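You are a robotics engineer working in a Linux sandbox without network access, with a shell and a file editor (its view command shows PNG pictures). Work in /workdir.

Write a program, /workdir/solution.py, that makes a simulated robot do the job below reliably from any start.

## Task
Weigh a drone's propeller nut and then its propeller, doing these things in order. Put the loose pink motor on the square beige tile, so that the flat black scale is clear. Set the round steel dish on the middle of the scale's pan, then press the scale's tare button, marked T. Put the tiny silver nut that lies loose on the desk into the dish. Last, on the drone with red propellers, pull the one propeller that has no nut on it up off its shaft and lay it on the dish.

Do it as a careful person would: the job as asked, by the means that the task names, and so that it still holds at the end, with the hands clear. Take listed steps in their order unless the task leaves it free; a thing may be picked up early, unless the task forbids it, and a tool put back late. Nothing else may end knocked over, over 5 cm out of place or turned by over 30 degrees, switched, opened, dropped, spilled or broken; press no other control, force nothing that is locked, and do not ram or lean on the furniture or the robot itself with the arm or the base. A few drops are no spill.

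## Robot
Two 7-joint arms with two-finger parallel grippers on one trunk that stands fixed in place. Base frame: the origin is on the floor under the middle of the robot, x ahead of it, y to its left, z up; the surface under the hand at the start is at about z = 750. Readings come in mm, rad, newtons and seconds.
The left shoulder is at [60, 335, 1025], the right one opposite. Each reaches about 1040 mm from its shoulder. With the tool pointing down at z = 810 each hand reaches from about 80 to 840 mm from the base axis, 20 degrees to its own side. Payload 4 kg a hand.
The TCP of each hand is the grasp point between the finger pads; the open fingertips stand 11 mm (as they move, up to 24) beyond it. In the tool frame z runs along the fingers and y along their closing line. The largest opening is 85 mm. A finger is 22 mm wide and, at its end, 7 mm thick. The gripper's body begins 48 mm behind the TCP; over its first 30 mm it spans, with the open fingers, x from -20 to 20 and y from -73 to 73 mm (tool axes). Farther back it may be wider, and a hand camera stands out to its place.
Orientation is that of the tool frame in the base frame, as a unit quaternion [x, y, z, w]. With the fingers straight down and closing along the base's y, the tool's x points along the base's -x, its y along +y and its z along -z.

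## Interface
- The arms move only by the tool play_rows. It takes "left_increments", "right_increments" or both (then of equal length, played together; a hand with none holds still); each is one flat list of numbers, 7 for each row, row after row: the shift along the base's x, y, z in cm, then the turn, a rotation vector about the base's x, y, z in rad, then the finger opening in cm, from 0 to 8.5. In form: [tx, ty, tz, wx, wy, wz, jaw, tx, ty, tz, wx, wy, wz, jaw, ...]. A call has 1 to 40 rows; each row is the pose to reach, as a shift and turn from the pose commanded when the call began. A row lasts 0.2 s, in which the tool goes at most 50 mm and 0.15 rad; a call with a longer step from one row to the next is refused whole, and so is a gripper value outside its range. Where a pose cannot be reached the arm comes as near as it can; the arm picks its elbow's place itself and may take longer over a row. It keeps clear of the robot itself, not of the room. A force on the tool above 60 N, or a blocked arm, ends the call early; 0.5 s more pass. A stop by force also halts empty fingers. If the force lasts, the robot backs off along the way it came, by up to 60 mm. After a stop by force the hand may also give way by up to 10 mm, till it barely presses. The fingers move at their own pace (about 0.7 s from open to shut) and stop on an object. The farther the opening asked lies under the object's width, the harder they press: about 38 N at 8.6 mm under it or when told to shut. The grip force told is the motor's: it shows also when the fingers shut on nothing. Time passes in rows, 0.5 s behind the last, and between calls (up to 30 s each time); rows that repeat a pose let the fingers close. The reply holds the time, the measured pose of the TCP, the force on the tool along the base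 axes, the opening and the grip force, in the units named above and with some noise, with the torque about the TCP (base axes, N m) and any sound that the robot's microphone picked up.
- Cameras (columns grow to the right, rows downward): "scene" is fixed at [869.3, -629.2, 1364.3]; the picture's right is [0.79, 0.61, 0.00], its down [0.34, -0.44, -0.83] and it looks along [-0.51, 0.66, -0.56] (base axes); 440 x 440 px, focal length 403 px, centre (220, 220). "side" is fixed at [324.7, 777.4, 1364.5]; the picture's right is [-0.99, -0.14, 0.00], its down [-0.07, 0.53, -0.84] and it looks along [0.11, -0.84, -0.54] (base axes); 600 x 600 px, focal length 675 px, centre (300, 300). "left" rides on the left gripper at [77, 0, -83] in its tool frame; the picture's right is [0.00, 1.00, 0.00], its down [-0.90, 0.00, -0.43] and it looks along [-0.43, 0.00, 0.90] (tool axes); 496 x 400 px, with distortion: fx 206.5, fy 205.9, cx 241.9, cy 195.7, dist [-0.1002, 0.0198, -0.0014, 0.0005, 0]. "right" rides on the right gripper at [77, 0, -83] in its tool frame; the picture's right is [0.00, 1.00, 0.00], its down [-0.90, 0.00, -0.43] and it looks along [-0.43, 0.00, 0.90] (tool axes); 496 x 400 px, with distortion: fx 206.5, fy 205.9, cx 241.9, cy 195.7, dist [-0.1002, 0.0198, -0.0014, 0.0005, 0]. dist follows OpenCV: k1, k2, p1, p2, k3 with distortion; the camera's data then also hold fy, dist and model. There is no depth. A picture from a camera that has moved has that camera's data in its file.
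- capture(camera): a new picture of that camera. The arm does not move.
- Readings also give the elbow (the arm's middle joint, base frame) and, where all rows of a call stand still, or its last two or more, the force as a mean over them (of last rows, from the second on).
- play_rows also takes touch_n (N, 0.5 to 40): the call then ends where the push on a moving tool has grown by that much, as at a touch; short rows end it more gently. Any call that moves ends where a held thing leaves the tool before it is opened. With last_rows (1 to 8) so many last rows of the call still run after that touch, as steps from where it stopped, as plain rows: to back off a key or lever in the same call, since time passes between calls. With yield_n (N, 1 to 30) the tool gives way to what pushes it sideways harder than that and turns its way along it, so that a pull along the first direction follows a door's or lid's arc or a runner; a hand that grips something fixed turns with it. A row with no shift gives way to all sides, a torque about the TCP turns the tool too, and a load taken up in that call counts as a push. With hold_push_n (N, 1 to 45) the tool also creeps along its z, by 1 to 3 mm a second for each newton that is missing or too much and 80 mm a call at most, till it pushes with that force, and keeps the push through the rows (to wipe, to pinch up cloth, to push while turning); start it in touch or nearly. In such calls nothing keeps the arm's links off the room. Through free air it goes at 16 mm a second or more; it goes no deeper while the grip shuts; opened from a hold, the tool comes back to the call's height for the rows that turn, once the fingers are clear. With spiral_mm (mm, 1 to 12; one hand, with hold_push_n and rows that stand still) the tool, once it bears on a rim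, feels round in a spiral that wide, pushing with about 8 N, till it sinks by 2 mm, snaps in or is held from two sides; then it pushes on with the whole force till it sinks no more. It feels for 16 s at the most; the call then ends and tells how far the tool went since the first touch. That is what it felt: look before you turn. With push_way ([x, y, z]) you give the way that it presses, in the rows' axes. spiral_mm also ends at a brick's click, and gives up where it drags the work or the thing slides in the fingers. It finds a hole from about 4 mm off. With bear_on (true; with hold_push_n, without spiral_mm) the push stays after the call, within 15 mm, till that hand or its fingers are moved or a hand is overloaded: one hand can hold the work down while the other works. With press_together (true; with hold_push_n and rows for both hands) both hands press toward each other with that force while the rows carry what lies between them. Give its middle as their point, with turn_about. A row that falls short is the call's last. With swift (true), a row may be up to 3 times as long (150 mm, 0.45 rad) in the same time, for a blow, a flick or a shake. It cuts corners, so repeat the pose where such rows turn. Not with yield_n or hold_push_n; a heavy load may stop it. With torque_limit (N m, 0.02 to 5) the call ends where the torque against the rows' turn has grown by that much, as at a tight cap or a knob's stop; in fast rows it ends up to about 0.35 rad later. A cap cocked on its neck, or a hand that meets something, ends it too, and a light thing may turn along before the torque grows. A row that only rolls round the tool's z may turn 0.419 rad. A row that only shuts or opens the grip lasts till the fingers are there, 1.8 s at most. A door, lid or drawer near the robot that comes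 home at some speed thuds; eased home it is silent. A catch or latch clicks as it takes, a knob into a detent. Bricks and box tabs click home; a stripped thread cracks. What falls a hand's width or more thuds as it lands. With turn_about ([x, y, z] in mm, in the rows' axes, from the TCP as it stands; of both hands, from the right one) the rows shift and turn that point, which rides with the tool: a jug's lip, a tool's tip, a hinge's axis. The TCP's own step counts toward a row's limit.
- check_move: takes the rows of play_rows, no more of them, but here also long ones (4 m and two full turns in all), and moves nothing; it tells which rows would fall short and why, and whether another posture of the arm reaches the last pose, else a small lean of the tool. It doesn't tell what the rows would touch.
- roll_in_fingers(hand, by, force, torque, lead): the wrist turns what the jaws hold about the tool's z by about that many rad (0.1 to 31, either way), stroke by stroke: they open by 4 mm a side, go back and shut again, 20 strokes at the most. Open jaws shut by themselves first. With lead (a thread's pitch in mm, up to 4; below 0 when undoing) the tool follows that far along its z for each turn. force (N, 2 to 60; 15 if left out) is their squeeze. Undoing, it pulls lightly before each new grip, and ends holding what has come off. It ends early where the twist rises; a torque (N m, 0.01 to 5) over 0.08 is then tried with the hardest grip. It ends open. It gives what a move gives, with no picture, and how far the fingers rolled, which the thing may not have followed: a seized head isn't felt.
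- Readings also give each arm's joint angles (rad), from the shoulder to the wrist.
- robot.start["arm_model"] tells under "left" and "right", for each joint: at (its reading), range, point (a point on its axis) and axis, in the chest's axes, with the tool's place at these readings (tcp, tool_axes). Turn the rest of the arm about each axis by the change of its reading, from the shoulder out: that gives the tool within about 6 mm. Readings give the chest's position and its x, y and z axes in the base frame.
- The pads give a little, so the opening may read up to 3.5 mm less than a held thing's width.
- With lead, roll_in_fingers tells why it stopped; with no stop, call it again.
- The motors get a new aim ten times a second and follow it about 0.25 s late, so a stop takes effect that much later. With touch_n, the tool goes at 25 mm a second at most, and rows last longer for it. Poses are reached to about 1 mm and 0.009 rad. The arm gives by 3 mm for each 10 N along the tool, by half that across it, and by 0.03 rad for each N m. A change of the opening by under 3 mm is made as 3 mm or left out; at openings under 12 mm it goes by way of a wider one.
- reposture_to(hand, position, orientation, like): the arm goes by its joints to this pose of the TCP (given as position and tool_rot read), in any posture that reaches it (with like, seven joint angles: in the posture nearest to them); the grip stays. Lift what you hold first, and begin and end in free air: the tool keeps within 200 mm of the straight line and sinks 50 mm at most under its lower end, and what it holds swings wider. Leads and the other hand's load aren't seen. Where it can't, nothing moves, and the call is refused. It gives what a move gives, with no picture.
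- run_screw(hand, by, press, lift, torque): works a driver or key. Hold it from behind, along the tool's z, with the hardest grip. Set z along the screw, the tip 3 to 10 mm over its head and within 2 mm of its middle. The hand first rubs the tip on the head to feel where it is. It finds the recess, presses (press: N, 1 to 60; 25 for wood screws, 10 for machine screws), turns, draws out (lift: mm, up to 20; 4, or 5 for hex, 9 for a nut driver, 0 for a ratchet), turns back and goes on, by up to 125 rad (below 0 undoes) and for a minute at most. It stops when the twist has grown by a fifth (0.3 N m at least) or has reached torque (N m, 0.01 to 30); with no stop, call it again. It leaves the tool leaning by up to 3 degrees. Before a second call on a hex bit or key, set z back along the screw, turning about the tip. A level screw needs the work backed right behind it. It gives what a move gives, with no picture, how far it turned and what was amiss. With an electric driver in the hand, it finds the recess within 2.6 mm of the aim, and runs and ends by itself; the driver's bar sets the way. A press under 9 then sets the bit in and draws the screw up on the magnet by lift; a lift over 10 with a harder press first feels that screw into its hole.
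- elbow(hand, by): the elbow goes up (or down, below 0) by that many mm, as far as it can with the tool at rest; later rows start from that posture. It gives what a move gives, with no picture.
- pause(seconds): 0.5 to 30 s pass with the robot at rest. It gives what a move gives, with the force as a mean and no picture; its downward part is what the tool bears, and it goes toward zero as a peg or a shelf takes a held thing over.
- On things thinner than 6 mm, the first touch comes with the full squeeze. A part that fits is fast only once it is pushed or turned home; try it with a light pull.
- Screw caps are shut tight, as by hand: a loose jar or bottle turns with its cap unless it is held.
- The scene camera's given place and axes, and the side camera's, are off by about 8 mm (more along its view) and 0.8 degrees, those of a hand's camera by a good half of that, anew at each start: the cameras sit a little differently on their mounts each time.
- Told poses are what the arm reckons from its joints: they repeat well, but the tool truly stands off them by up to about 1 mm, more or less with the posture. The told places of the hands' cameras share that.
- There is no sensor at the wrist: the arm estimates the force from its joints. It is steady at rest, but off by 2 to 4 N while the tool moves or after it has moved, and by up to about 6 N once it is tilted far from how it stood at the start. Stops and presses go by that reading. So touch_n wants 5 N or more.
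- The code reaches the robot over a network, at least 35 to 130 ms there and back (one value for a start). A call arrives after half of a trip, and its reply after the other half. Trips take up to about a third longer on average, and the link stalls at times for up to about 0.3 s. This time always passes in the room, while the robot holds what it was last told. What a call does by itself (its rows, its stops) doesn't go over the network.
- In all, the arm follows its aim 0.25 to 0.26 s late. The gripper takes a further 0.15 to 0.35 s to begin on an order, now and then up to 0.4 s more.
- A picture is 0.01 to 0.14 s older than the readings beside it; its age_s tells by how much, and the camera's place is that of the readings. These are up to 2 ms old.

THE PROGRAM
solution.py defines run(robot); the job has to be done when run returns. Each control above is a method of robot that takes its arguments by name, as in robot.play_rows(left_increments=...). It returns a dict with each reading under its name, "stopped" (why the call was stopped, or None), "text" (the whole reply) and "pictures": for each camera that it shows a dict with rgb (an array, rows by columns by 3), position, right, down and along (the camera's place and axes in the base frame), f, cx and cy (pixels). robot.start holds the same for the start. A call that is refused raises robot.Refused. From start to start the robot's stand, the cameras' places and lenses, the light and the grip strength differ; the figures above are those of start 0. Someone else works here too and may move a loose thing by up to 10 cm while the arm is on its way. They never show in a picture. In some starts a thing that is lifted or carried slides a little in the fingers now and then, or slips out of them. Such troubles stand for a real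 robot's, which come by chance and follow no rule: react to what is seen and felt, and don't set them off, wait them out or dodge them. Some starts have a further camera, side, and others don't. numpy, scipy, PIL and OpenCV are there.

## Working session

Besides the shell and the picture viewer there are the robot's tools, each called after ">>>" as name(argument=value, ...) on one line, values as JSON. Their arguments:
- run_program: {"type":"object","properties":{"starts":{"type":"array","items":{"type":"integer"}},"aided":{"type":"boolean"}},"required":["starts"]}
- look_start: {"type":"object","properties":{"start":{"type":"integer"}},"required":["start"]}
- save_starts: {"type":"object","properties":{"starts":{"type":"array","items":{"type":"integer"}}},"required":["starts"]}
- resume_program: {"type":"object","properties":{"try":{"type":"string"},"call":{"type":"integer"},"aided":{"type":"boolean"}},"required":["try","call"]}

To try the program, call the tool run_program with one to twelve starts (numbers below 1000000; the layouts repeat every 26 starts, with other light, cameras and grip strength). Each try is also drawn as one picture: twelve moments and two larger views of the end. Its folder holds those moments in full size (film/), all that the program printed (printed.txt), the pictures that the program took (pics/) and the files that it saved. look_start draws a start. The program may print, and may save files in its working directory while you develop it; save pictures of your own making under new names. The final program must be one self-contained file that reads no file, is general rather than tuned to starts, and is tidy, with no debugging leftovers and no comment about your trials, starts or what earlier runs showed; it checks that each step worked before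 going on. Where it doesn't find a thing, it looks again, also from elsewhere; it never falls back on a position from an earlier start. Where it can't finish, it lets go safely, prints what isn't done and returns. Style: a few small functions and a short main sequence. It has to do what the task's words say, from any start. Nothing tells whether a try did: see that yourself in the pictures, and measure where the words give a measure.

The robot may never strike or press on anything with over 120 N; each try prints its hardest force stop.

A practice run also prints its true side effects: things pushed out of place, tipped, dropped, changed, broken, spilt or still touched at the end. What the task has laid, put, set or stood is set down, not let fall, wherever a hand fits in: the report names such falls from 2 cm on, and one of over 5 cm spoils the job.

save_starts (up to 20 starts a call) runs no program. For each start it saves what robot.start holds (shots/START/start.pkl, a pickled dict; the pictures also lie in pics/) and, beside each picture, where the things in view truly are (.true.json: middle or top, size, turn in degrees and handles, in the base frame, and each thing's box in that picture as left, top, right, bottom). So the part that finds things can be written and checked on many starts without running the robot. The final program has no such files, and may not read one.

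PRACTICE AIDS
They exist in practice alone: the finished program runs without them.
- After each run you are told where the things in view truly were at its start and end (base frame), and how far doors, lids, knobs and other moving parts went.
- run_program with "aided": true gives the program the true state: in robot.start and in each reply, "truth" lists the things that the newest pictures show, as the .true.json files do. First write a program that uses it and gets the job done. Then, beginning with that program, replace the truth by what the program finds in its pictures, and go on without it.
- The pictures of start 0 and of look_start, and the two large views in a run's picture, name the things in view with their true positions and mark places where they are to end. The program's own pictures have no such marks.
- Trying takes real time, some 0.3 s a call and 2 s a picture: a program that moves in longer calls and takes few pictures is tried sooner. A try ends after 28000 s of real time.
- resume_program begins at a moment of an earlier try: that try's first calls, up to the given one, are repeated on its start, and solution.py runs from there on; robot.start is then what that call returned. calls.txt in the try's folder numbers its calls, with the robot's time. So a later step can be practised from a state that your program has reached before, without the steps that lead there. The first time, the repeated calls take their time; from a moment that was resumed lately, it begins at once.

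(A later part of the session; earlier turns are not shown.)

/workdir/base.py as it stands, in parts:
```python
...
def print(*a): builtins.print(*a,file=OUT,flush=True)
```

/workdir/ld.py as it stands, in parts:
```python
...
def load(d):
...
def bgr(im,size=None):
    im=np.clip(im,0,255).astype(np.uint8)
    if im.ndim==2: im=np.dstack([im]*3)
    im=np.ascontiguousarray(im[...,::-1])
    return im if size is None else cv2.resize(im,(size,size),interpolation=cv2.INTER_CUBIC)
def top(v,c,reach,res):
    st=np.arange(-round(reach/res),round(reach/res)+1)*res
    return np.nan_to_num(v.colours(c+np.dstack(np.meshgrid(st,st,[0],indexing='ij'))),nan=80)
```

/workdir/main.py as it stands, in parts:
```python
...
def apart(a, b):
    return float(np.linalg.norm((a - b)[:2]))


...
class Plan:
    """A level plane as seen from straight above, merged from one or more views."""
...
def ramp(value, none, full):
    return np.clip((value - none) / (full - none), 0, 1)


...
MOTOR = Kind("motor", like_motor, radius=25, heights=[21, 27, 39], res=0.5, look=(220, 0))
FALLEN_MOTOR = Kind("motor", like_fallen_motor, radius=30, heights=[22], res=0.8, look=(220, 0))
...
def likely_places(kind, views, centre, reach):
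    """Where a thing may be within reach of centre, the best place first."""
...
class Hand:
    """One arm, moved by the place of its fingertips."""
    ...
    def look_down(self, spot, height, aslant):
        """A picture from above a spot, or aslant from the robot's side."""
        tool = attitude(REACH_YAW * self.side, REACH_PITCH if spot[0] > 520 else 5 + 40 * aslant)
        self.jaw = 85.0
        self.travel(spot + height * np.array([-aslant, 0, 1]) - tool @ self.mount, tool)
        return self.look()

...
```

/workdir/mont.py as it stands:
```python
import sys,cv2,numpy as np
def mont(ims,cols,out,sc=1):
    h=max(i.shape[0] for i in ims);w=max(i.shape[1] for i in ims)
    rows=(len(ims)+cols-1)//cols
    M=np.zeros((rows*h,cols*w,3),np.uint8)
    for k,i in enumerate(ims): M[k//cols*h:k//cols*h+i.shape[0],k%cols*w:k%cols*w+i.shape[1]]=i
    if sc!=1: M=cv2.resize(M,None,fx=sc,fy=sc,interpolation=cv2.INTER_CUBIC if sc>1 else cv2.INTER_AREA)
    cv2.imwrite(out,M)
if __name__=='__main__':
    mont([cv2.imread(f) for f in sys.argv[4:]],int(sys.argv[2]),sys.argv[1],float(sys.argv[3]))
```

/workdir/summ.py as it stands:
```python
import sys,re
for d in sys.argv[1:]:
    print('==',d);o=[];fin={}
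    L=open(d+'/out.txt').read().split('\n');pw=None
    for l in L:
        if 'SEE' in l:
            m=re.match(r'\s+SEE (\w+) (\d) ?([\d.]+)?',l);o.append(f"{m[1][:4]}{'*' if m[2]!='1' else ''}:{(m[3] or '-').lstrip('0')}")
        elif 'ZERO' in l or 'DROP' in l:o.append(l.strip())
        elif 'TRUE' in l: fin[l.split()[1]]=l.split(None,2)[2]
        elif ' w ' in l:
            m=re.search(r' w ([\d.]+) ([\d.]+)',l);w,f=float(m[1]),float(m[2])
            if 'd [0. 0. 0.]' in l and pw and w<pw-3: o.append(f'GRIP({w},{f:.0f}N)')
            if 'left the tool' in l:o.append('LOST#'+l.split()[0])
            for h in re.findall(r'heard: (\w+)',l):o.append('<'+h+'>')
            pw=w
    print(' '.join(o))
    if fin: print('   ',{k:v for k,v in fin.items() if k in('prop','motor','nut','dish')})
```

>>> run_program(starts=[23,24,25,26], aided=true)

```text
start 23: the program ran to its end; ended at 289 s after 143 calls; force stops 0; side effects: spare motor3 tipped; picture: runs/017_start23/film.png
truly, at the start (base frame, mm): spare 2306 motor middle [440.0, 50.0, 774.0], turned -90.0 degrees; ceramic charging tile top [800.0, -10.0, 756.0], turned -90.0 degrees; parts dish middle [430.0, 240.0, 762.0], turned -90.0 degrees; kitchen scale pan top [448.0, 50.0, 768.0], turned -90.0 degrees; kitchen scale tare button middle [344.0, -5.0, 769.0], slid to -0.0 (shut 0.0, open 2.0); propeller nut middle [460.0, -100.0, 754.0], turned -90.0 degrees; nut dish top [430.0, 240.0, 757.0], turned -90.0 degrees; red drone nose starboard motor middle [415.0, -241.0, 776.0], turned to 0.0 degrees (shut 0.0, open 360.0); red drone nose strap tab middle [476.0, -303.0, 796.0], turned to -0.0 degrees (shut 0.0, open 70.0); red drone nose battery strap middle [472.0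, -328.0, 790.0], slid to -0.0 (shut -3.0, open 3.0); red nose starboard propeller middle [408.0, -250.0, 786.0], turned -90.0 degrees; propeller nut middle [547.0, -263.0, 794.0], turned -90.0 degrees; red drone tail battery strap middle [511.0, -360.0, 792.0], slid to -0.0 (shut -3.0, open 3.0); red drone power socket middle [565.0, -351.0, 807.0], turned to 8.0 degrees (shut -15.0, open 45.0); red drone tail strap tab middle [507.0, -385.0, 797.0], turned to -0.0 degrees (shut 0.0, open 70.0); red tail starboard propeller middle [544.0, -251.0, 786.0], turned -90.0 degrees
truly, at the end (base frame, mm): spare 2306 motor middle [711.0, 10.0, 770.0], turned -75.0 degrees; ceramic charging tile top [800.0, -10.0, 756.0], turned -90.0 degrees; parts dish middle [430.0, 240.0, 762.0], turned -90.0 degrees; kitchen scale pan top [448.0, 50.0, 768.0], turned -90.0 degrees; kitchen scale tare button middle [344.0, -5.0, 769.0], slid to -0.0 (shut 0.0, open 2.0); propeller nut middle [460.0, -100.0, 754.0], turned -90.0 degrees; nut dish top [430.0, 240.0, 757.0], turned -90.0 degrees; red drone nose starboard motor middle [415.0, -241.0, 776.0], turned to 0.0 degrees (shut 0.0, open 360.0); propeller nut middle [386.0, -419.0, 793.0], turned -89.0 degrees; red nose port propeller middle [390.0, -431.0, 786.0], turned -89.0 degrees; propeller nut middle [423.0, -474.0, 795.0], turned -90.0 degrees; amber nose starboard propeller middle [427.0, -462.0, 788.0], turned -90.0 degrees; red drone nose port motor middle [386.0, -419.0, 775.0], turned to 0.3 degrees (shut 0.0, open 360.0); red drone tail strap tab middle [507.0, -385.0, 797.0], turned to -0.0 degrees (shut 0.0, open 70.0); red drone nose battery strap middle [472.0, -328.0, 790.0], slid to -0.0 (shut -3.0, open 3.0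); red drone nose strap tab middle [476.0, -303.0, 796.0], turned to -0.0 degrees (shut 0.0, open 70.0)
truly, parts that move: kitchen scale tare button slides from 0 (shut) to 2 (open) mm: -0 at the start, -0 to -0 on the way, -0 at the end; red drone nose starboard motor turns from 0 (shut) to 360 (open) degrees: 0 at the start, 0 to 0 on the way, 0 at the end; red drone nose strap tab turns from 0 (shut) to 70 (open) degrees: -0 at the start, -0 to -0 on the way, -0 at the end; red drone nose battery strap slides from -3 (shut) to 3 (open) mm: -0 at the start, -0 to -0 on the way, -0 at the end; red drone tail battery strap slides from -3 (shut) to 3 (open) mm: -0 at the start, -0 to -0 on the way, -0 at the end; red drone power socket turns from -15 (shut) to 45 (open) degrees: 8 at the start, 8 to 8 on the way, 8 at the end; red drone tail strap tab turns from 0 (shut) to 70 (open) degrees: -0 at the start, -0 to -0 on the way, -0 at the end; red drone nose port motor turns from 0 (shut) to 360 (open) degrees: 0.3 at the start, 0.3 to 0.3 on the way, 0.3 at the end
Not done: motor on the tile, dish on the scale, tare, nut in the dish, propeller on the dish (the motor was not found).

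start 24: the program ran to its end; ended at 1083 s after 481 calls; force stops 0; side effects: speaker second was pushed out of place; picture: runs/017_start24/film.png
truly, at the start (base frame, mm): spare 2306 motor middle [390.0, 100.0, 774.0], turned -90.0 degrees; ceramic charging tile top [750.0, 40.0, 756.0], turned -90.0 degrees; parts dish middle [380.0, 290.0, 762.0], turned -90.0 degrees; kitchen scale pan top [398.0, 100.0, 768.0], turned -90.0 degrees; kitchen scale tare button middle [294.0, 45.0, 769.0], slid to -0.0 (shut 0.0, open 2.0); propeller nut middle [410.0, -50.0, 754.0], turned -90.0 degrees; nut dish top [380.0, 290.0, 757.0], turned -90.0 degrees; red drone nose starboard motor middle [365.0, -191.0, 776.0], turned to 0.0 degrees (shut 0.0, open 360.0); yellow battery middle [545.0, 200.0, 768.0], turned -90.0 degrees; spare 2306 motor bell middle [398.0, 100.0, 787.0], turned to 0.0 degrees (shut 0.0, open 360.0); yellow battery red lead middle [551.0, 99.0, 762.0]; propeller nut middle [497.0, -213.0, 794.0], turned -90.0 degrees; yellow battery black lead middle [543.0, 99.0, 758.0]; blue battery middle [635.0, 200.0, 766.0], turned -90.0 degrees; red nose starboard propeller middle [358.0, -200.0, 786.0], turned -90.0 degrees; red tail starboard propeller middle [494.0, -201.0, 786.0], turned -90.0 degrees
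truly, at the end (base frame, mm): spare 2306 motor middle [743.0, 41.0, 762.0], turned -85.0 degrees; ceramic charging tile top [750.0, 40.0, 756.0], turned -90.0 degrees; parts dish middle [398.0, 103.0, 780.0], turned -87.0 degrees; kitchen scale pan top [398.0, 100.0, 768.0], turned -90.0 degrees; kitchen scale tare button middle [294.0, 45.0, 769.0], slid to -0.0 (shut 0.0, open 2.0); propeller nut middle [397.0, 103.0, 779.0], turned -89.0 degrees; nut dish top [398.0, 103.0, 775.0], turned -87.0 degrees; red drone nose starboard motor middle [365.0, -191.0, 776.0], turned to -2.2 degrees (shut 0.0, open 360.0); propeller nut middle [373.0, -424.0, 795.0], turned -91.0 degrees; amber nose starboard propeller middle [378.0, -412.0, 788.0], turned -91.0 degrees; propeller nut middle [469.0, -390.0, 793.0], turned -90.0 degrees; propeller nut middle [336.0, -369.0, 793.0], turned -87.0 degrees; amber drone nose strap tab middle [434.0, -507.0, 810.0], turned to -0.0 degrees (shut 0.0, open 70.0); red drone tail strap tab middle [458.0, -334.0, 797.0], turned to -0.0 degrees (shut 0.0, open 70.0); red tail port propeller middle [464.0, -378.0, 786.0], turned -90.0 degrees; red nose port propeller middle [341.0, -380.0, 785.0], turned -87.0 degrees
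truly, parts that move: kitchen scale tare button slides from 0 (shut) to 2 (open) mm: -0 at the start, -0 to 1.5 on the way, -0 at the end; red drone nose starboard motor turns from 0 (shut) to 360 (open) degrees: 0 at the start, -2.5 to 0 on the way, -2.2 at the end; spare 2306 motor bell turns from 0 (shut) to 360 (open) degrees: 0 at the start, -1.5 to 7.7 on the way, 7.6 at the end; amber drone nose strap tab turns from 0 (shut) to 70 (open) degrees: -0 at the start, -0 to -0 on the way, -0 at the end; red drone tail strap tab turns from 0 (shut) to 70 (open) degrees: -0 at the start, -0 to -0 on the way, -0 at the end; charger stop button slides from 0 (shut) to 2 (open) mm: -0 at the start, -0 to -0 on the way, -0 at the end; charger start button slides from 0 (shut) to 2 (open) mm: -0 at the start, -0 to -0 on the way, -0 at the end; charger mode dial turns from -30 (shut) to 30 (open) degrees: 30 at the start, 30 to 30 on the way, 30 at the end

start 25: the program ran to its end; ended at 526 s after 238 calls; force stops 0; side effects: none; picture: runs/017_start25/film.png
truly, at the start (base frame, mm): spare 2306 motor middle [390.0, 100.0, 774.0], turned -90.0 degrees; ceramic charging tile top [750.0, 40.0, 756.0], turned -90.0 degrees; parts dish middle [380.0, 290.0, 762.0], turned -90.0 degrees; kitchen scale pan top [398.0, 100.0, 768.0], turned -90.0 degrees; kitchen scale tare button middle [294.0, 45.0, 769.0], slid to -0.0 (shut 0.0, open 2.0); propeller nut middle [410.0, -50.0, 754.0], turned -90.0 degrees; nut dish top [380.0, 290.0, 757.0], turned -90.0 degrees; red drone nose starboard motor middle [365.0, -191.0, 776.0], turned to 0.0 degrees (shut 0.0, open 360.0); propeller nut middle [497.0, -213.0, 794.0], turned -90.0 degrees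; red tail starboard propeller middle [494.0, -201.0, 786.0], turned -90.0 degrees; red drone power socket middle [515.0, -301.0, 807.0], turned to 8.0 degrees (shut -15.0, open 45.0); red drone nose strap tab middle [427.0, -253.0, 796.0], turned to -0.0 degrees (shut 0.0, open 70.0); red drone tail starboard motor middle [497.0, -213.0, 776.0], turned to -0.3 degrees (shut 0.0, open 360.0); red drone power wires middle [504.0, -306.0, 788.0], turned to -0.0 degrees (shut -10.0, open 10.0); red drone tail battery strap middle [461.0, -310.0, 792.0], slid to -0.0 (shut -3.0, open 3.0); red drone nose battery strap middle [422.0, -278.0, 790.0], slid to -0.0 (shut -3.0, open 3.0)
truly, at the end (base frame, mm): spare 2306 motor middle [742.0, 39.0, 762.0], turned -86.0 degrees; ceramic charging tile top [750.0, 40.0, 756.0], turned -90.0 degrees; parts dish middle [400.0, 102.0, 780.0], turned -102.0 degrees; kitchen scale pan top [398.0, 100.0, 768.0], turned -90.0 degrees; kitchen scale tare button middle [294.0, 45.0, 769.0], slid to -0.0 (shut 0.0, open 2.0); propeller nut middle [400.0, 102.0, 779.0], turned -126.0 degrees; nut dish top [400.0, 102.0, 775.0], turned -102.0 degrees; red drone nose starboard motor middle [364.0, -191.0, 776.0], turned to -3.4 degrees (shut 0.0, open 360.0); propeller nut middle [373.0, -424.0, 795.0], turned -91.0 degrees; amber nose starboard propeller middle [378.0, -412.0, 788.0], turned -91.0 degrees; propeller nut middle [336.0, -370.0, 793.0], turned -87.0 degrees; propeller nut middle [469.0, -389.0, 793.0], turned -89.0 degrees; amber drone nose strap tab middle [434.0, -507.0, 810.0], turned to -0.0 degrees (shut 0.0, open 70.0); red drone tail strap tab middle [458.0, -334.0, 797.0], turned to -0.0 degrees (shut 0.0, open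 70.0); red nose port propeller middle [341.0, -381.0, 785.0], turned -87.0 degrees; red tail port propeller middle [465.0, -378.0, 786.0], turned -89.0 degrees
truly, parts that move: kitchen scale tare button slides from 0 (shut) to 2 (open) mm: -0 at the start, -0 to 1.6 on the way, -0 at the end; red drone nose starboard motor turns from 0 (shut) to 360 (open) degrees: 0 at the start, -3.5 to 0.1 on the way, -3.4 at the end; red drone power socket turns from -15 (shut) to 45 (open) degrees: 8 at the start, 8 to 8 on the way, 8 at the end; red drone nose strap tab turns from 0 (shut) to 70 (open) degrees: -0 at the start, -0 to -0 on the way, -0 at the end; red drone tail starboard motor turns from 0 (shut) to 360 (open) degrees: -0.3 at the start, -0.3 to 0.7 on the way, -0.1 at the end; red drone power wires turns from -10 (shut) to 10 (open) degrees: -0 at the start, -0 to -0 on the way, -0 at the end; red drone tail battery strap slides from -3 (shut) to 3 (open) mm: -0 at the start, -0 to -0 on the way, -0 at the end; red drone nose battery strap slides from -3 (shut) to 3 (open) mm: -0 at the start, -0 to -0 on the way, -0 at the end

start 26: the program ran to its end; ended at 535 s after 238 calls; force stops 0; side effects: none; picture: runs/017_start26/film.png
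truly, at the start (base frame, mm): spare 2306 motor middle [390.0, 50.0, 774.0], turned -90.0 degrees; ceramic charging tile top [750.0, -10.0, 756.0], turned -90.0 degrees; parts dish middle [380.0, 240.0, 762.0], turned -90.0 degrees; kitchen scale pan top [398.0, 50.0, 768.0], turned -90.0 degrees; kitchen scale tare button middle [294.0, -5.0, 769.0], slid to -0.0 (shut 0.0, open 2.0); propeller nut middle [410.0, -100.0, 754.0], turned -90.0 degrees; nut dish top [380.0, 240.0, 757.0], turned -90.0 degrees; red drone nose starboard motor middle [365.0, -241.0, 776.0], turned to 0.0 degrees (shut 0.0, open 360.0); propeller nut middle [497.0, -263.0, 794.0], turned -90.0 degrees; red tail starboard propeller middle [494.0, -251.0, 786.0], turned -90.0 degrees; red drone power socket middle [515.0, -351.0, 807.0], turned to 8.0 degrees (shut -15.0, open 45.0); red drone nose strap tab middle [426.0, -303.0, 796.0], turned to -0.0 degrees (shut 0.0, open 70.0); red drone tail starboard motor middle [497.0, -263.0, 776.0], turned to -0.3 degrees (shut 0.0, open 360.0); red drone nose battery strap middle [422.0, -328.0, 790.0], slid to -0.0 (shut -3.0, open 3.0); red drone tail battery strap middle [461.0, -360.0, 792.0], slid to -0.0 (shut -3.0, open 3.0); red drone power wires middle [504.0, -356.0, 788.0], turned to -0.0 degrees (shut -10.0, open 10.0)
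truly, at the end (base frame, mm): spare 2306 motor middle [747.0, -17.0, 762.0], turned -53.0 degrees; ceramic charging tile top [750.0, -10.0, 756.0], turned -90.0 degrees; parts dish middle [398.0, 53.0, 780.0], turned -93.0 degrees; kitchen scale pan top [398.0, 50.0, 768.0], turned -90.0 degrees; kitchen scale tare button middle [294.0, -5.0, 769.0], slid to -0.0 (shut 0.0, open 2.0); propeller nut middle [398.0, 52.0, 779.0], turned -116.0 degrees; nut dish top [398.0, 53.0, 775.0], turned -93.0 degrees; red drone nose starboard motor middle [365.0, -240.0, 776.0], turned to 2.8 degrees (shut 0.0, open 360.0); red drone tail strap tab middle [457.0, -384.0, 797.0], turned to -0.0 degrees (shut 0.0, open 70.0); propeller nut middle [335.0, -418.0, 793.0], turned -89.0 degrees; propeller nut middle [373.0, -474.0, 795.0], turned -90.0 degrees; red drone tail battery strap middle [461.0, -358.0, 792.0], slid to -0.0 (shut -3.0, open 3.0); propeller nut middle [468.0, -439.0, 793.0], turned -90.0 degrees; red drone nose battery strap middle [422.0, -327.0, 790.0], slid to -0.0 (shut -3.0, open 3.0); red nose port propeller middle [340.0, -430.0, 785.0], turned -89.0 degrees; amber nose starboard propeller middle [377.0, -462.0, 788.0], turned -90.0 degrees
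truly, parts that move: kitchen scale tare button slides from 0 (shut) to 2 (open) mm: -0 at the start, -0 to 1.5 on the way, -0 at the end; red drone nose starboard motor turns from 0 (shut) to 360 (open) degrees: 0 at the start, 0 to 5.4 on the way, 2.8 at the end; red drone power socket turns from -15 (shut) to 45 (open) degrees: 8 at the start, 8 to 8 on the way, 8 at the end; red drone nose strap tab turns from 0 (shut) to 70 (open) degrees: -0 at the start, -0 to -0 on the way, -0 at the end; red drone tail starboard motor turns from 0 (shut) to 360 (open) degrees: -0.3 at the start, -0.3 to 1.1 on the way, 0.7 at the end; red drone nose battery strap slides from -3 (shut) to 3 (open) mm: -0 at the start, -0 to -0 on the way, -0 at the end; red drone tail battery strap slides from -3 (shut) to 3 (open) mm: -0 at the start, -0 to -0 on the way, -0 at the end; red drone power wires turns from -10 (shut) to 10 (open) degrees: -0 at the start, -0 to -0 on the way, -0 at the end
```

```bash
cd /workdir && python summ.py runs/017_*; grep "SEE motor\|TRUE motor" runs/017_start23/out.txt | tail -18 | cut -c1-130; echo; grep "SEE nut\|TRUE nut\|SEE prop\|TRUE prop\|  r .*stopped\| r .*stopped" runs/017_start24/out.txt | cut -c1-125 | head -70
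```

```text
== runs/017_start23
tile*:.68 tile:.88 moto*:.97 moto:1.06 moto:.93 GRIP(28.9,34N) DROPTEST 8 15 GRIP(20.4,0N) tile:.81 moto:.40 moto*:.49 moto:.35 moto:.42 moto*:.43 moto:.42 moto:.34 moto:.39 moto:.42 scal*:.97 scal:1.30 moto*:.73 moto:.62 moto*:.69 moto:.28 moto:.67 moto*:.68 moto:.67 moto:.38 moto:.42 moto:.42
    {'motor': '[711.0, 10.0, 770.0] -75.0 77', 'dish': '[430.0, 240.0, 762.0] -90.0 0', 'nut': '[460.0, -100.0, 754.0] -90.0 0', 'prop': '[408.0, -250.0, 786.0] -90.0 0'}
== runs/017_start24
tile*:.82 tile:.83 moto*:.97 moto:1.03 moto:.92 GRIP(28.7,27N) DROPTEST 13 15 GRIP(20.3,0N) tile:.76 moto:.53 moto*:.50 moto:.46 moto:.39 moto*:.48 moto:.47 moto:.34 moto:.54 moto:.54 scal*:1.01 scal:1.18 moto*:.55 moto:.29 moto*:.52 moto:.27 moto:.36 moto*:.65 moto:.27 moto:.31 moto:.94 GRIP(28.4,28N) tile*:.78 tile:.84 moto*:.42 moto:.44 moto*:.93 moto:1.04 moto:.96 GRIP(28.4,27N) tile:.66 moto:.53 moto*:.55 moto:.50 moto:.48 moto*:.58 moto:.48 moto:.47 moto:.30 moto:.45 scal*:.89 scal:1.02 moto*:.38 moto:.22 moto*:.62 moto:.30 moto:.38 moto*:.56 moto:.36 moto:.30 moto:.75 moto:.80 GRIP(29.6,28N) tile*:.73 tile:.80 moto*:.35 moto:.34 moto*:.87 moto:.99 moto:.92 GRIP(28.7,27N) tile:.79 moto:1.03 scal*:.77 scal:1.28 dish*:.96 dish:.98 dish:.76 GRIP(6.1,27N) DROPTEST 6 8 GRIP(0.0,22N) scal:.89 dish:.91 dish:.93 dish:.72 GRIP(6.1,27N) scal:.98 dish:.93 scal:.91 <click> scal:.95 ZERO True dish:.98 nut*:.78 nut:.84 nut:.77 GRIP(9.6,19N) DROPTEST 0 7 GRIP(4.1,0N) dish:.99 nut:.80 nut:.83 nut:.74 GRIP(9.6,19N) dish:.98 nut:.80 dish:.99 prop*:.74 prop:.97 prop:.85 GRIP(13.6,17N) <pop> DROPTEST 10 12 GRIP(9.3,0N) dish:.92 prop:1.09
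    {'motor': '[743.0, 41.0, 762.0] -85.0 0', 'dish': '[398.0, 103.0, 780.0] -87.0 0', 'nut': '[397.0, 103.0, 779.0] -89.0 0', 'prop': '[394.0, 93.0, 793.0] -77.0 0'}
== runs/017_start25
tile*:.83 tile:.87 moto*:1.02 moto:1.02 moto:.92 GRIP(28.8,42N) DROPTEST 10 15 GRIP(19.8,0N) tile:.87 moto:.62 moto*:1.03 moto:1.05 moto:.95 GRIP(28.8,42N) tile:.86 moto:.91 scal*:1.02 scal:1.18 dish*:.98 dish:.98 dish:.75 GRIP(6.1,41N) DROPTEST 1 8 GRIP(0.0,34N) scal:1.11 dish:.98 dish:.98 dish:.74 GRIP(6.4,42N) scal:1.08 dish:.98 scal:1.21 <click> scal:1.37 ZERO True dish:.98 nut*:.83 nut:.84 nut:.77 GRIP(9.6,28N) DROPTEST 0 7 GRIP(3.5,0N) dish:.98 nut:.71 nut:.69 nut:.70 nut:.72 GRIP(9.9,29N) dish:.98 nut:.68 dish:.98 prop*:.80 prop:1.00 prop:.90 GRIP(13.4,15N) <pop> DROPTEST 7 12 GRIP(9.0,0N) dish:.98 prop:1.14 prop:1.12 prop:.97 GRIP(13.1,15N) dish:.88 prop:1.11
    {'motor': '[742.0, 39.0, 762.0] -86.0 0', 'dish': '[400.0, 102.0, 780.0] -102.0 0', 'nut': '[400.0, 102.0, 779.0] -126.0 90', 'prop': '[389.0, 103.0, 793.0] -145.0 0'}
== runs/017_start26
tile*:.86 tile:.85 moto*:.99 moto:1.03 moto:.89 GRIP(28.9,35N) DROPTEST 7 15 GRIP(20.4,0N) tile:.85 moto:1.00 moto:1.03 moto:.98 GRIP(29.2,35N) tile:.84 moto:.92 scal*:.76 scal:.98 dish*:.96 dish:.96 dish:.72 GRIP(6.0,34N) DROPTEST 1 8 GRIP(0.0,29N) scal:.98 dish:.98 dish:.98 dish:.73 GRIP(6.4,35N) scal:.96 dish:.99 scal:.82 <click> scal:.96 ZERO True dish:.99 nut*:.82 nut:.85 nut:.79 GRIP(9.6,23N) DROPTEST 2 7 GRIP(4.0,0N) dish:.98 nut:- nut*:.80 nut:.69 nut:.73 GRIP(9.6,23N) dish:.98 nut:.74 dish:.98 prop*:.55 prop:.97 prop:.85 GRIP(13.7,19N) <pop> DROPTEST 4 12 GRIP(8.8,0N) dish:.98 prop:.97 prop:1.01 prop:.95 GRIP(13.7,19N) dish:.93 prop:1.03
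    {'motor': '[747.0, -17.0, 762.0] -53.0 0', 'dish': '[398.0, 53.0, 780.0] -93.0 0', 'nut': '[398.0, 52.0, 779.0] -116.0 90', 'prop': '[388.0, 48.0, 793.0] -109.0 0'}
  SEE motor 6 0.49 [777.1  93.3 771. ] 0 | 0.39 [716.1  14.3 777. ] 0 | 0.54 [649.1 209.3 771. ] 0 | 0.33 [791.1  65.3 789. ] 0
  SEE motor 1 0.35 [782.1  61.8 777. ] 0 | 0.34 [761.6  92.8 777. ] 0 | 0.29 [706.1  87.3 771. ] 0 | 0.27 [676.6  63.8 771. ] 0
  SEE motor 1 0.42 [722.6  11.8 777. ] 0 | 0.43 [772.6 101.8 771. ] 0 | 0.41 [801.6  74.8 771. ] 0
  SEE motor 6 0.43 [715.1  14.3 777. ] 0 | 0.45 [774.1  93.3 777. ] 0 | 0.50 [649.1 209.3 771. ] 0 | 0.31 [665.1  -7.7 777. ] 0
  SEE motor 1 0.42 [723.1  12.3 777. ] 0 | 0.43 [773.1 101.3 771. ] 0 | 0.39 [801.1  75.3 771. ] 0 | 0.27 [708.6  61.3 771. ] 0
  SEE motor 1 0.34 [763.1  89.8 789. ] 0 | 0.35 [795.1  60.3 771. ] 0 | 0.29 [706.6  87.3 771. ] 0 | 0.24 [681.1  66.8 789. ] 0
  SEE motor 1 0.39 [679.6 269.8 789. ] 0 | 0.28 [665.6 210.3 771. ] 0 | 0.20 [619.6 226.3 777. ] 0 | 0.23 [725.6 246.8 771. ] 0
  SEE motor 1 0.42 [718.1  10.3 789. ] 0 | 0.31 [686.6 -27.2 771. ] 0 | 0.37 [766.6  95.3 789. ] 0 | 0.28 [606.1  -1.7 771. ] 0
  SEE motor 6 0.73 [716.8   5.6 772. ] 40 | 0.65 [646.4 237.6 772. ] -180 | 0.52 [600.   96.8 772. ] -170 | 0.48 [307.2 292.  772.
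  SEE motor 1 0.62 [726.4   4.8 772. ] 120 | 0.58 [688.8  72.8 772. ] -175 | 0.51 [774.4  99.2 772. ] 160 | 0.41 [610.4  -0.8 772.
  SEE motor 6 0.69 [646.4 236.  772. ] -180 | 0.71 [715.2  21.6 772. ] -55 | 0.66 [ 547.2 -272.8  772. ] 10 | 0.45 [601.6 108.  77
  SEE motor 1 0.28 [656.8 238.4 772. ] -180 | 0.31 [610.4 220.8 772. ] 90 | 0.24 [712. 228. 772.] -125 | 0.25 [749.6 257.6 772. ] 
  SEE motor 1 0.67 [688.8  72.  772. ] -180 | 0.53 [727.2   6.4 772. ] 125 | 0.59 [774.4  97.6 772. ] 160 | 0.52 [610.4  14.4 772.
  SEE motor 6 0.68 [716.8  21.6 772. ] -55 | 0.62 [648. 236. 772.] -180 | 0.48 [600.   96.8 772. ] -175 | 0.45 [305.6 292.  772. ]
  SEE motor 1 0.67 [689.6  71.2 772. ] -180 | 0.54 [728.    6.4 772. ] 125 | 0.58 [773.6  96.8 772. ] 155 | 0.51 [611.2  11.2 772.
  SEE motor 1 0.38 [610.4 220.8 772. ] 90 | 0.28 [656.8 238.4 772. ] -175 | 0.25 [712. 228. 772.] -125 | 0.21 [750.4 258.4 772. ] 
  SEE motor 1 0.42 [597.6  88.8 772. ] -170 | 0.32 [692.8 108.  772. ] 150 | 0.31 [600.8   4.8 772. ] -165 | 0.26 [679.2  -5.6 772
  SEE motor 1 0.42 [299.2 300.  772. ] 165 | 0.20 [296.8 228.8 772. ] -180

      TRUE nut [410.0, -50.0, 754.0] -90.0 0
      TRUE prop [358.0, -200.0, 786.0] -90.0 0
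      TRUE prop [358.0, -200.0, 786.0] -90.0 1
  SEE nut 6 0.78 [410. -55. 772.] 0 | 0.71 [540.  14. 779.] 0 | 0.30 [ 457. -140.  772.] 0 | 0.26 [ 497. -141.  772.] 0
  SEE nut 1 0.84 [410.  -50.5 754. ] 0
  SEE nut 1 0.77 [411.  -51.5 754. ] 0
  421 r 956.9 [410.2, -50.4, 774.1] d [  0.1  -0.1 -67.8] w 24.1 0.2 Fz -0.6 stopped in row 39 (right hand): the force on the
      TRUE nut [410.0, -50.0, 803.0] -90.0 0
      TRUE nut [412.0, -16.0, 754.0] -89.0 0
  SEE nut 1 0.80 [411.  -11.4 772. ] 0
  SEE nut 1 0.83 [411.5 -15.9 772. ] 0
  SEE nut 1 0.74 [412.  -16.9 754. ] 0
  441 r 1000.7 [412.0, -15.4, 774.1] d [  1.   -0.1 -67.9] w 24.1 0.2 Fz -0.1 stopped in row 39 (right hand): the force on th
      TRUE nut [412.0, -15.0, 802.0] -89.0 1
      TRUE nut [397.0, 103.0, 801.0] -89.0 1
  446 r 1012.1 [397.4, 102.3, 800.4] d [  0.1   0.1 -54.3] w 9.6 19.0 Fz 1.6 stopped in row 20 (right hand): the force on the
      TRUE nut [397.0, 103.0, 779.0] -89.0 0
  SEE nut 1 0.80 [397.6 101.8 772. ] 0
  SEE propeller 6 0.74 [ 366. -191.  790.] 48 | 0.33 [ 499. -215.  776.] -36 | 0.20 [612. 281. 790.] -60
  SEE propeller 1 0.97 [ 364.5 -192.   790. ] 48
  SEE propeller 1 0.85 [ 365. -190.  790.] 49
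  465 r 1053.2 [368.3, -200.5, 801.1] d [ -0.   -0.7 -84.2] w 21.5 0.1 Fz 2.5 stopped in row 26 (right hand): the force on th
      TRUE prop [358.0, -199.0, 783.0] -89.0 3
      TRUE prop [358.0, -200.0, 785.0] -92.0 1
      TRUE prop [358.0, -200.0, 785.0] -90.0 2
      TRUE prop [358.0, -199.0, 821.0] -90.0 2
      TRUE prop [394.0, 93.0, 793.0] -77.0 0
  SEE propeller 1 1.09 [398.9 103.  776. ] 60
```

```bash
cd /workdir && python - <<'E'
from ld import *
L=pickle.load(open('runs/017_start24/log.pkl','rb'));p=None
for i,e in enumerate(L):
    for t in e['truth'] or []:
        if 'second speaker' in t['name'] and (t['centre'],t['yaw'])!=p: p=(t['centre'],t['yaw']);print(i,p,e['tips'],L[i-1]['tips'],t.get('size'))
ims=[]
for d in 'runs/017_start23','runs/017_start24':
    V=load(d);seen=[]
    for v in V:
        c=v.T['motor']
        if c[0]>600 and not any(np.allclose(c,s) for s in seen):
            seen.append(c)
            w=min([u for u in V if np.allclose(u.T['motor'],c)],key=lambda u:apart(u.eye,c)+.2*u.eye[2])
            print(d,c,w.eye,[(round(t.score,2),t.pos,t.angle) for t in likely_places(FALLEN_MOTOR,[w],c,30)[:1]])
            ims.append(bgr(top(w,c,50,.25),300))
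cv2.imwrite('v/a.png',np.hstack(ims))
E
grep -n "TRUE motor\| l .*stopped\|w 2[89]\." runs/017_start24/out.txt | cut -c1-140 | head -80
```

```text
4 ([678.0, -100.0, 837.0], -86.0) [650.5  60.8 969.8] [400.1 199.9 950.5] [144.0, 111.0, 175.0]
28 ([663.0, -102.0, 841.0], -79.0) [718.7  23.6 882.5] [763.1  29.1 874.8] [144.0, 111.0, 175.0]
35 ([660.0, -108.0, 837.0], -73.0) [650.6  59.7 969.4] [400.2 200.3 950.3] [144.0, 111.0, 175.0]
48 ([640.0, -78.0, 837.0], -46.0) [620.5  44.5 946.2] [755.   -1.7 878.8] [144.0, 111.0, 175.0]
58 ([656.0, -86.0, 837.0], -64.0) [623.6  43.  945.8] [406.4 115.6 804. ] [144.0, 111.0, 175.0]
96 ([656.0, -86.0, 838.0], -64.0) [764.8   9.3 862.9] [199.7 229.9 879.2] [144.0, 111.0, 175.0]
97 ([650.0, -88.0, 841.0], -63.0) [750.6  11.1 862.8] [764.8   9.3 862.9] [144.0, 111.0, 175.0]
98 ([601.0, -42.0, 840.0], 2.0) [621.1  43.1 945.8] [750.6  11.1 862.8] [144.0, 111.0, 175.0]
108 ([610.0, -46.0, 840.0], -10.0) [624.4  46.2 945.6] [412.3 118.1 804.3] [144.0, 111.0, 175.0]
109 ([610.0, -46.0, 840.0], -9.0) [737.2  46.8 882.7] [624.4  46.2 945.6] [144.0, 111.0, 175.0]
121 ([610.0, -47.0, 840.0], -9.0) [ 470.  -150.2  990.2] [277.4 110.5 891.7] [144.0, 111.0, 175.0]
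runs/017_start23 [711.  10. 770.] [712.7   8.3 981.8] [(np.float64(0.62), array([727. ,   5.2, 772. ]), np.float64(120.0))]
runs/017_start24 [759. -15. 764.] [ 778.3   -8.6 1014.1] [(np.float64(0.94), array([769.4,  -6.2, 772. ]), np.float64(5.0))]
runs/017_start24 [754.   3. 765.] [ 766.4    7.3 1015.9] [(np.float64(0.8), array([767.6,   7. , 772. ]), np.float64(-10.0))]
runs/017_start24 [743.  41. 762.] [ 758.8   39.2 1018.3] [(np.float64(0.35), array([749.4,  41. , 772. ]), np.float64(5.0))]
1:      TRUE motor [390.0, 100.0, 774.0] -90.0 0
38:  26 l 51.1 [387.3, 104.1, 791.6] d [ -0.2  -0.3 -61.8] w 48.4 0.1 Fz 2.0 stopped in row 25 (left hand): the force on the tool changed by
40:  28 l 54.2 [387.3, 104.4, 801.1] d [0. 0. 0.] w 28.7 27.0 Fz 1.7
41:  29 l 55.4 [386.6, 104.0, 814.7] d [-0.  -0.1 14.1] w 28.7 27.1 Fz -1.2
42:      TRUE motor [389.0, 100.0, 788.0] -90.0 0
45:      TRUE motor [759.0, -15.0, 764.0] 76.0 77
91:  54 l 109.2 [742.7, -0.0, 938.1] d [ -0.7   0.6 -99.4] w 85.5 1.0 Fz 1.1 stopped in row 2 (left hand): the force on the tool changed by 
122:  74 l 144.8 [744.9, 1.1, 938.3] d [  0.1  -0.1 -99.3] w 85.5 0.6 Fz 1.9 stopped in row 2 (left hand): the force on the tool changed by 
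220:  136 l 285.8 [744.6, 2.5, 900.0] d [  0.2   0.4 -88.2] w 85.3 0.1 Fz 0.2 stopped in row 3 (left hand): the force on the tool changed by
233:  140 l 300.4 [764.1, -3.7, 784.2] d [  0.8  -0.  -62.2] w 42.9 0.2 Fz 1.1 stopped in row 34 (left hand): the force on the tool changed 
239:  142 l 303.3 [764.5, -3.6, 787.5] d [0. 0. 0.] w 28.4 27.6 Fz 1.2
240:      TRUE motor [759.0, -14.0, 764.0] 76.0 76
243:  143 l 305.1 [765.3, -3.2, 816.1] d [-0.  -0.1 29.2] w 28.4 27.5 Fz -2.6
244:      TRUE motor [760.0, -13.0, 792.0] 77.0 76
247:  144 l 308.9 [396.9, 99.6, 822.8] d [-368.3  103.2    5.9] w 28.4 27.4 Fz -0.8
248:      TRUE motor [383.0, 98.0, 801.0] 73.0 93
250:  145 l 311.9 [396.6, 100.3, 821.2] d [ 0.1  0.4 -0.8] w 28.4 26.9 Fz -0.7
251:      TRUE motor [393.0, 114.0, 799.0] -12.0 93
252:  146 l 314.5 [404.4, 119.0, 808.6] d [  6.2  21.2 -14.2] w 28.4 27.9 Fz -0.3 left hand out of reach, approached as far as the arm can: 
253:      TRUE motor [394.0, 107.0, 788.0] -59.0 28
254:  147 l 317.4 [406.9, 117.8, 797.4] d [  0.    0.  -53.3] w 28.4 27.2 Fz 3.0 left hand out of reach, approached as far as the arm can: r
255:      TRUE motor [396.0, 106.0, 777.0] -61.0 28
257:      TRUE motor [398.0, 112.0, 774.0] -69.0 0
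293:  177 l 380.8 [395.7, 119.0, 792.3] d [ -0.4  -0.  -62. ] w 48.1 0.1 Fz 0.6 stopped in row 25 (left hand): the force on the tool changed
295:  179 l 383.7 [395.2, 119.5, 801.2] d [0. 0. 0.] w 28.4 26.7 Fz -2.8
296:      TRUE motor [398.0, 113.0, 774.0] -72.0 2
297:  180 l 384.9 [395.8, 119.3, 815.4] d [ 0. -0. 14.] w 28.4 27.4 Fz -3.1
298:      TRUE motor [399.0, 113.0, 788.0] -72.0 2
299:  181 l 389.6 [739.4, 42.6, 814.9] d [343.6 -77.4  -0.2] w 28.4 27.2 Fz 0.4
300:      TRUE motor [742.0, 36.0, 787.0] -72.0 1
302:  182 l 391.3 [739.1, 42.1, 809.7] d [  0.   -0.1 -48.7] w 28.4 27.3 Fz 0.0 stopped in row 6 (left hand): the force on the tool changed 
303:      TRUE motor [742.0, 35.0, 782.0] -72.0 1
307:      TRUE motor [754.0, 3.0, 765.0] 40.0 76
348:  205 l 441.3 [736.2, 16.6, 900.0] d [ -0.4   0.3 -92.7] w 85.3 0.1 Fz -0.3 stopped in row 4 (left hand): the force on the tool changed 
484:  290 l 633.7 [761.8, 8.4, 782.3] d [  0.    0.  -62.1] w 42.3 0.4 Fz 1.1 stopped in row 34 (left hand): the force on the tool changed b
485:      TRUE motor [754.0, 3.0, 765.0] 39.0 76
491:  292 l 636.8 [761.8, 8.7, 784.7] d [0. 0. 0.] w 29.6 27.5 Fz -1.2
492:      TRUE motor [753.0, 3.0, 766.0] 34.0 76
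495:  293 l 638.8 [761.4, 8.0, 818.0] d [-0.   0.  32.1] w 29.6 27.3 Fz -2.1
496:      TRUE motor [752.0, 2.0, 799.0] 34.0 76
499:  294 l 642.4 [398.6, 100.5, 821.6] d [-362.9   92.     4. ] w 29.6 27.6 Fz -0.7
500:      TRUE motor [384.0, 99.0, 806.0] 73.0 94
502:  295 l 645.4 [399.0, 100.3, 821.9] d [-0.1 -0.5  0.4] w 29.6 27.7 Fz 0.0
503:      TRUE motor [396.0, 114.0, 806.0] -11.0 95
504:  296 l 648.0 [405.4, 119.4, 808.2] d [  5.3  21.2 -14.9] w 29.6 27.6 Fz 1.0 left hand out of reach, approached as far as the arm can: r
505:      TRUE motor [397.0, 112.0, 790.0] -86.0 31
506:  297 l 651.0 [406.8, 117.4, 794.8] d [  0.    0.  -52.9] w 29.6 27.6 Fz 7.3 left hand out of reach, approached as far as the arm can: r
507:      TRUE motor [398.0, 111.0, 776.0] -88.0 31
509:      TRUE motor [404.0, 119.0, 774.0] -91.0 0
544:  326 l 717.6 [401.6, 121.5, 792.3] d [ -0.2  -0.1 -62.3] w 48.4 0.1 Fz 0.0 stopped in row 25 (left hand): the force on the tool changed
546:  328 l 720.5 [401.1, 121.7, 801.2] d [0. 0. 0.] w 28.7 27.0 Fz -2.9
547:      TRUE motor [403.0, 118.0, 774.0] -92.0 0
548:  329 l 721.7 [402.1, 122.2, 815.3] d [-0.1 -0.  14. ] w 28.7 27.3 Fz -2.9
549:      TRUE motor [404.0, 118.0, 788.0] -91.0 1
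550:  330 l 726.3 [740.4, 45.1, 814.8] d [339.3 -76.3  -0.1] w 28.4 27.4 Fz -1.0
551:      TRUE motor [742.0, 40.0, 786.0] -86.0 2
553:  331 l 731.1 [740.9, 45.6, 791.1] d [ -0.1  -0.1 -48.6] w 28.4 26.6 Fz 1.2 stopped in row 21 (left hand): the force on the tool changed
554:      TRUE motor [743.0, 41.0, 762.0] -85.0 1
558:      TRUE motor [743.0, 41.0, 762.0] -85.0 0
599:  351 l 790.9 [387.7, 330.4, 778.9] d [ -5.3 -28.4 -71.6] w 27.5 0.0 Fz 3.3 stopped in row 35 (left hand): the force on the tool changed
609:  357 l 802.0 [406.0, 143.4, 827.3] d [0. 0. 0.] w 28.1 0.1 Fz -0.5
610:  358 l 803.5 [410.1, 165.6, 883.4] d [ 3.9 22.1 55.6] w 28.1 0.2 Fz -0.1
623:  368 l 826.5 [402.8, 199.0, 921.0] d [73.6 35.4 -1.6] w 28.4 0.0 Fz -1.4
624:  369 l 830.7 [402.1, 198.9, 837.5] d [ -0.3  -0.4 -83.7] w 28.4 0.1 Fz 1.2
627:  371 l 836.8 [399.9, 181.8, 795.6] d [ -4.5 -28.3 -70.5] w 28.4 0.0 Fz 1.0 stopped in row 27 (left hand): the force on the tool changed
628:  372 l 837.6 [400.6, 182.6, 798.4] d [0.1 1.1 2.8] w 28.4 0.1 Fz 0.3
635:  376 l 846.9 [406.1, 144.0, 801.3] d [ -0.    0.1 -60.5] w 5.5 26.4 Fz 1.0 stopped in row 20 (left hand): the force on the tool changed
637:  377 l 848.5 [406.1, 143.9, 801.4] d [0. 0. 0.] w 28.1 0.0 Fz 0.5
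639:  378 l 849.9 [409.1, 166.1, 857.6] d [ 3.9 22.1 55.6] w 28.1 0.0 Fz -3.2
655:  391 l 889.5 [294.8, 44.2, 793.0] d [ -0.5  -0.6 -22.9] w 0.0 18.0 Fz 1.4 heard: click stopped in row 14 (left hand): the force on the 
```

View /workdir/v/a.png

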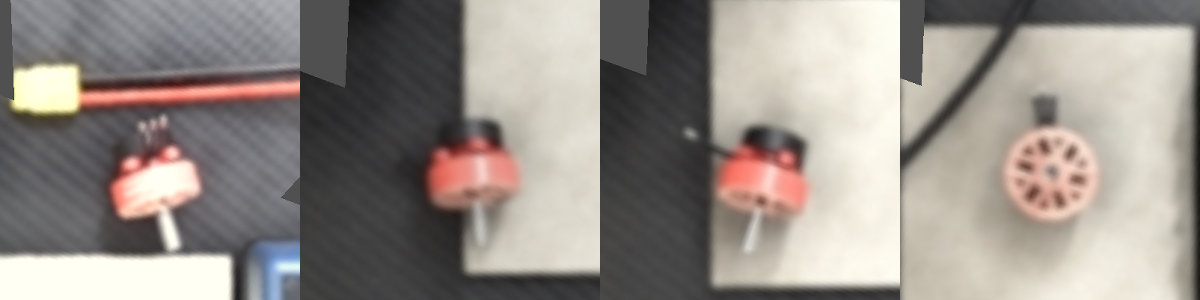

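```bash
cd /workdir && cat > t11.py <<'E'
from ld import *
from multiprocessing import Pool
def job(d):
    V=load(d);o=[]
    for i,v in enumerate(V):
        c=v.T['motor']
        if v.name=='left' and c[0]>560 and v.eye[2]>1060 and apart(v.eye,c)<130 and c[2] in(756,762):
            r=likely_places(MOTOR,[v],c+[8,0,0],15)
            o.append(f"{v.tag or 'S'} {apart(v.eye,c):.0f} "+(f"{r[0].score:.2f} {r[0].pos-c}" if r else '-'))
    return d+' '+' | '.join(o)
print('\n'.join(Pool(6).map(job,sys.argv[1:])))
E
python t11.py runs/011_* runs/014_* runs/016_* runs/017_start2[456]; python - <<'E'
from ld import *
V=load('runs/017_start23');c=V[-1].T['motor']
w=min([u for u in V if np.allclose(u.T['motor'],c)],key=lambda u:apart(u.eye,c)+.2*u.eye[2])
h=min([u for u in V if np.allclose(u.T['motor'],c) and u.eye[2]>1060],key=lambda u:apart(u.eye,c))
rows=[]
for v in w,h:
    plan=Plan([v],c+[10,0,2],50,.8)
    red = ramp(ndimage.grey_closing(plan.red, round(7 / plan.res)), 0.04, 0.12)
    pink, metal = red * ramp(plan.bright, 80, 120), ramp(plan.bright - plan.tint, 90, 170)
    dark = ramp(plan.bright + plan.tint, 200, 120)
    rows.append(np.hstack([bgr(top(v,c+[10,0,2],50,.25),280)]+[bgr(x*255,280) for x in (plan.red*2,pink,metal,dark)]))
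cv2.imwrite('v/a.png',np.vstack(rows))
E
```

```text
runs/011_start12 tile 112 0.79 [11.5  0.   9. ]
runs/011_start13 tile 108 0.78 [11.5 -0.5  9. ]
runs/011_start14 tile 103 0.87 [ 9.5  0.  15. ]
runs/011_start15 tile 99 0.94 [10. -1.  9.]
runs/011_start16 tile 107 0.94 [10.  -0.5 15. ]
runs/011_start17 tile 106 0.76 [11.5  0.   9. ] | S 79 0.78 [11.5 -0.5  9. ]
runs/011_start3 tile 101 0.87 [ 9.5  0.  15. ]
runs/011_start7 tile 106 0.94 [11. -1.  9.]
runs/014_start19 tile 108 0.27 [10.5 -0.5  9. ]
runs/016_start18 tile 105 0.90 [10. -2.  9.]
runs/016_start20 tile 100 0.91 [10.  0. 15.] | S 73 0.95 [11.5  0.   9. ]
runs/016_start21 tile 105 0.83 [ 8.5 -6.  15. ]
runs/016_start22 tile 37 1.00 [ 9.5  1.  15. ] | tile 102 0.78 [11.5  0.   9. ] | S 71 0.78 [11.   0.5  9. ]
runs/017_start24 tile 96 0.84 [11.5  0.5  9. ]
runs/017_start25 tile 111 0.92 [11.  1.  9.]
runs/017_start26 tile 38 0.99 [ 5.5  6.  15. ] | tile 108 0.89 [10.  5.  9.]
```

View /workdir/v/a.png

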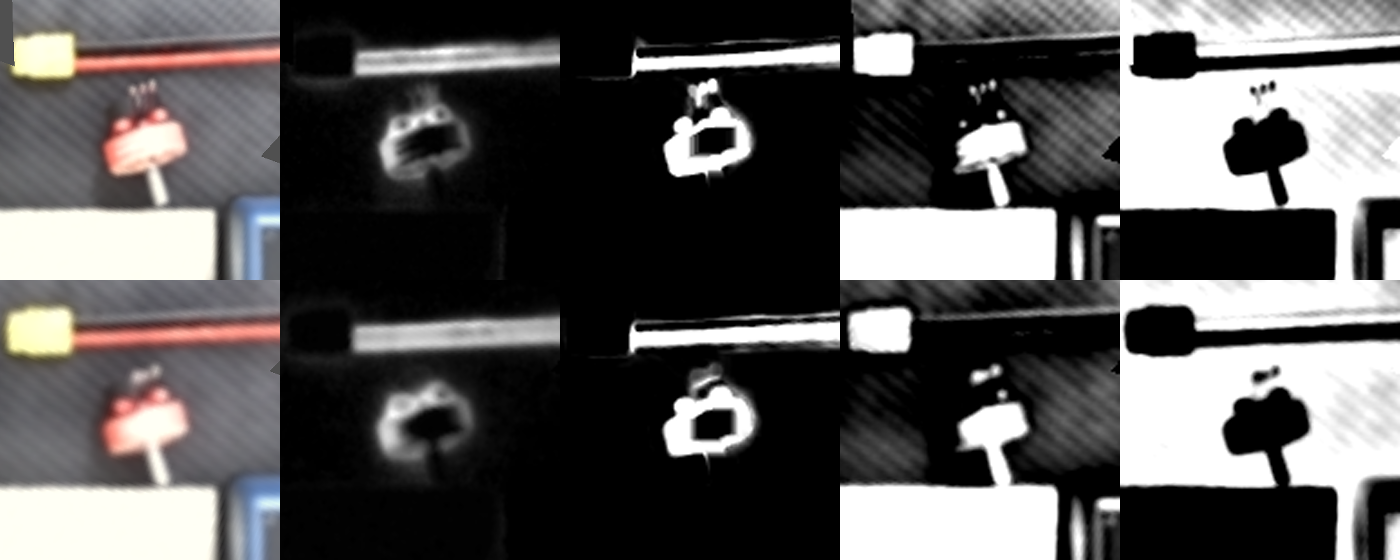

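```bash
cd /workdir && grep -n "SEE motor" -B3 runs/014_start19/out.txt | tail -5 | cut -c1-120; cp solution.py sol_keep.py; (cat main.py; cat <<'E'
def run(robot):
    left=Hand(robot,'left')
    for h in 220,260,285,305:
        left.look_down(np.array([798,-9,777.]),h,0)
    for yaw in 60,75,90,105,120:
        for p in 60,68:
            pass
E
cat dbg.py) > solution.py; grep -n capture runs/014_start19/calls.txt | sed -n 9,12p
```

```text
--
68-      TRUE tile [800.0, -10.0, 756.0] -90.0 None
69-      TRUE tile [800.0, -10.0, 753.0] -90.0 0
70-  look 10 [ 793.3  -12.4 1000.9]
71:  SEE motor 1 0.66 [797.4 -10.  771. ] 0 | 0.40 [700.9 -28.  789. ] 0 | 0.20 [763.9  67.  789. ] 0
25:25 46.5 s capture
36:36 76.7 s capture
39:39 85.7 s capture
43:43 95.9 s capture
```

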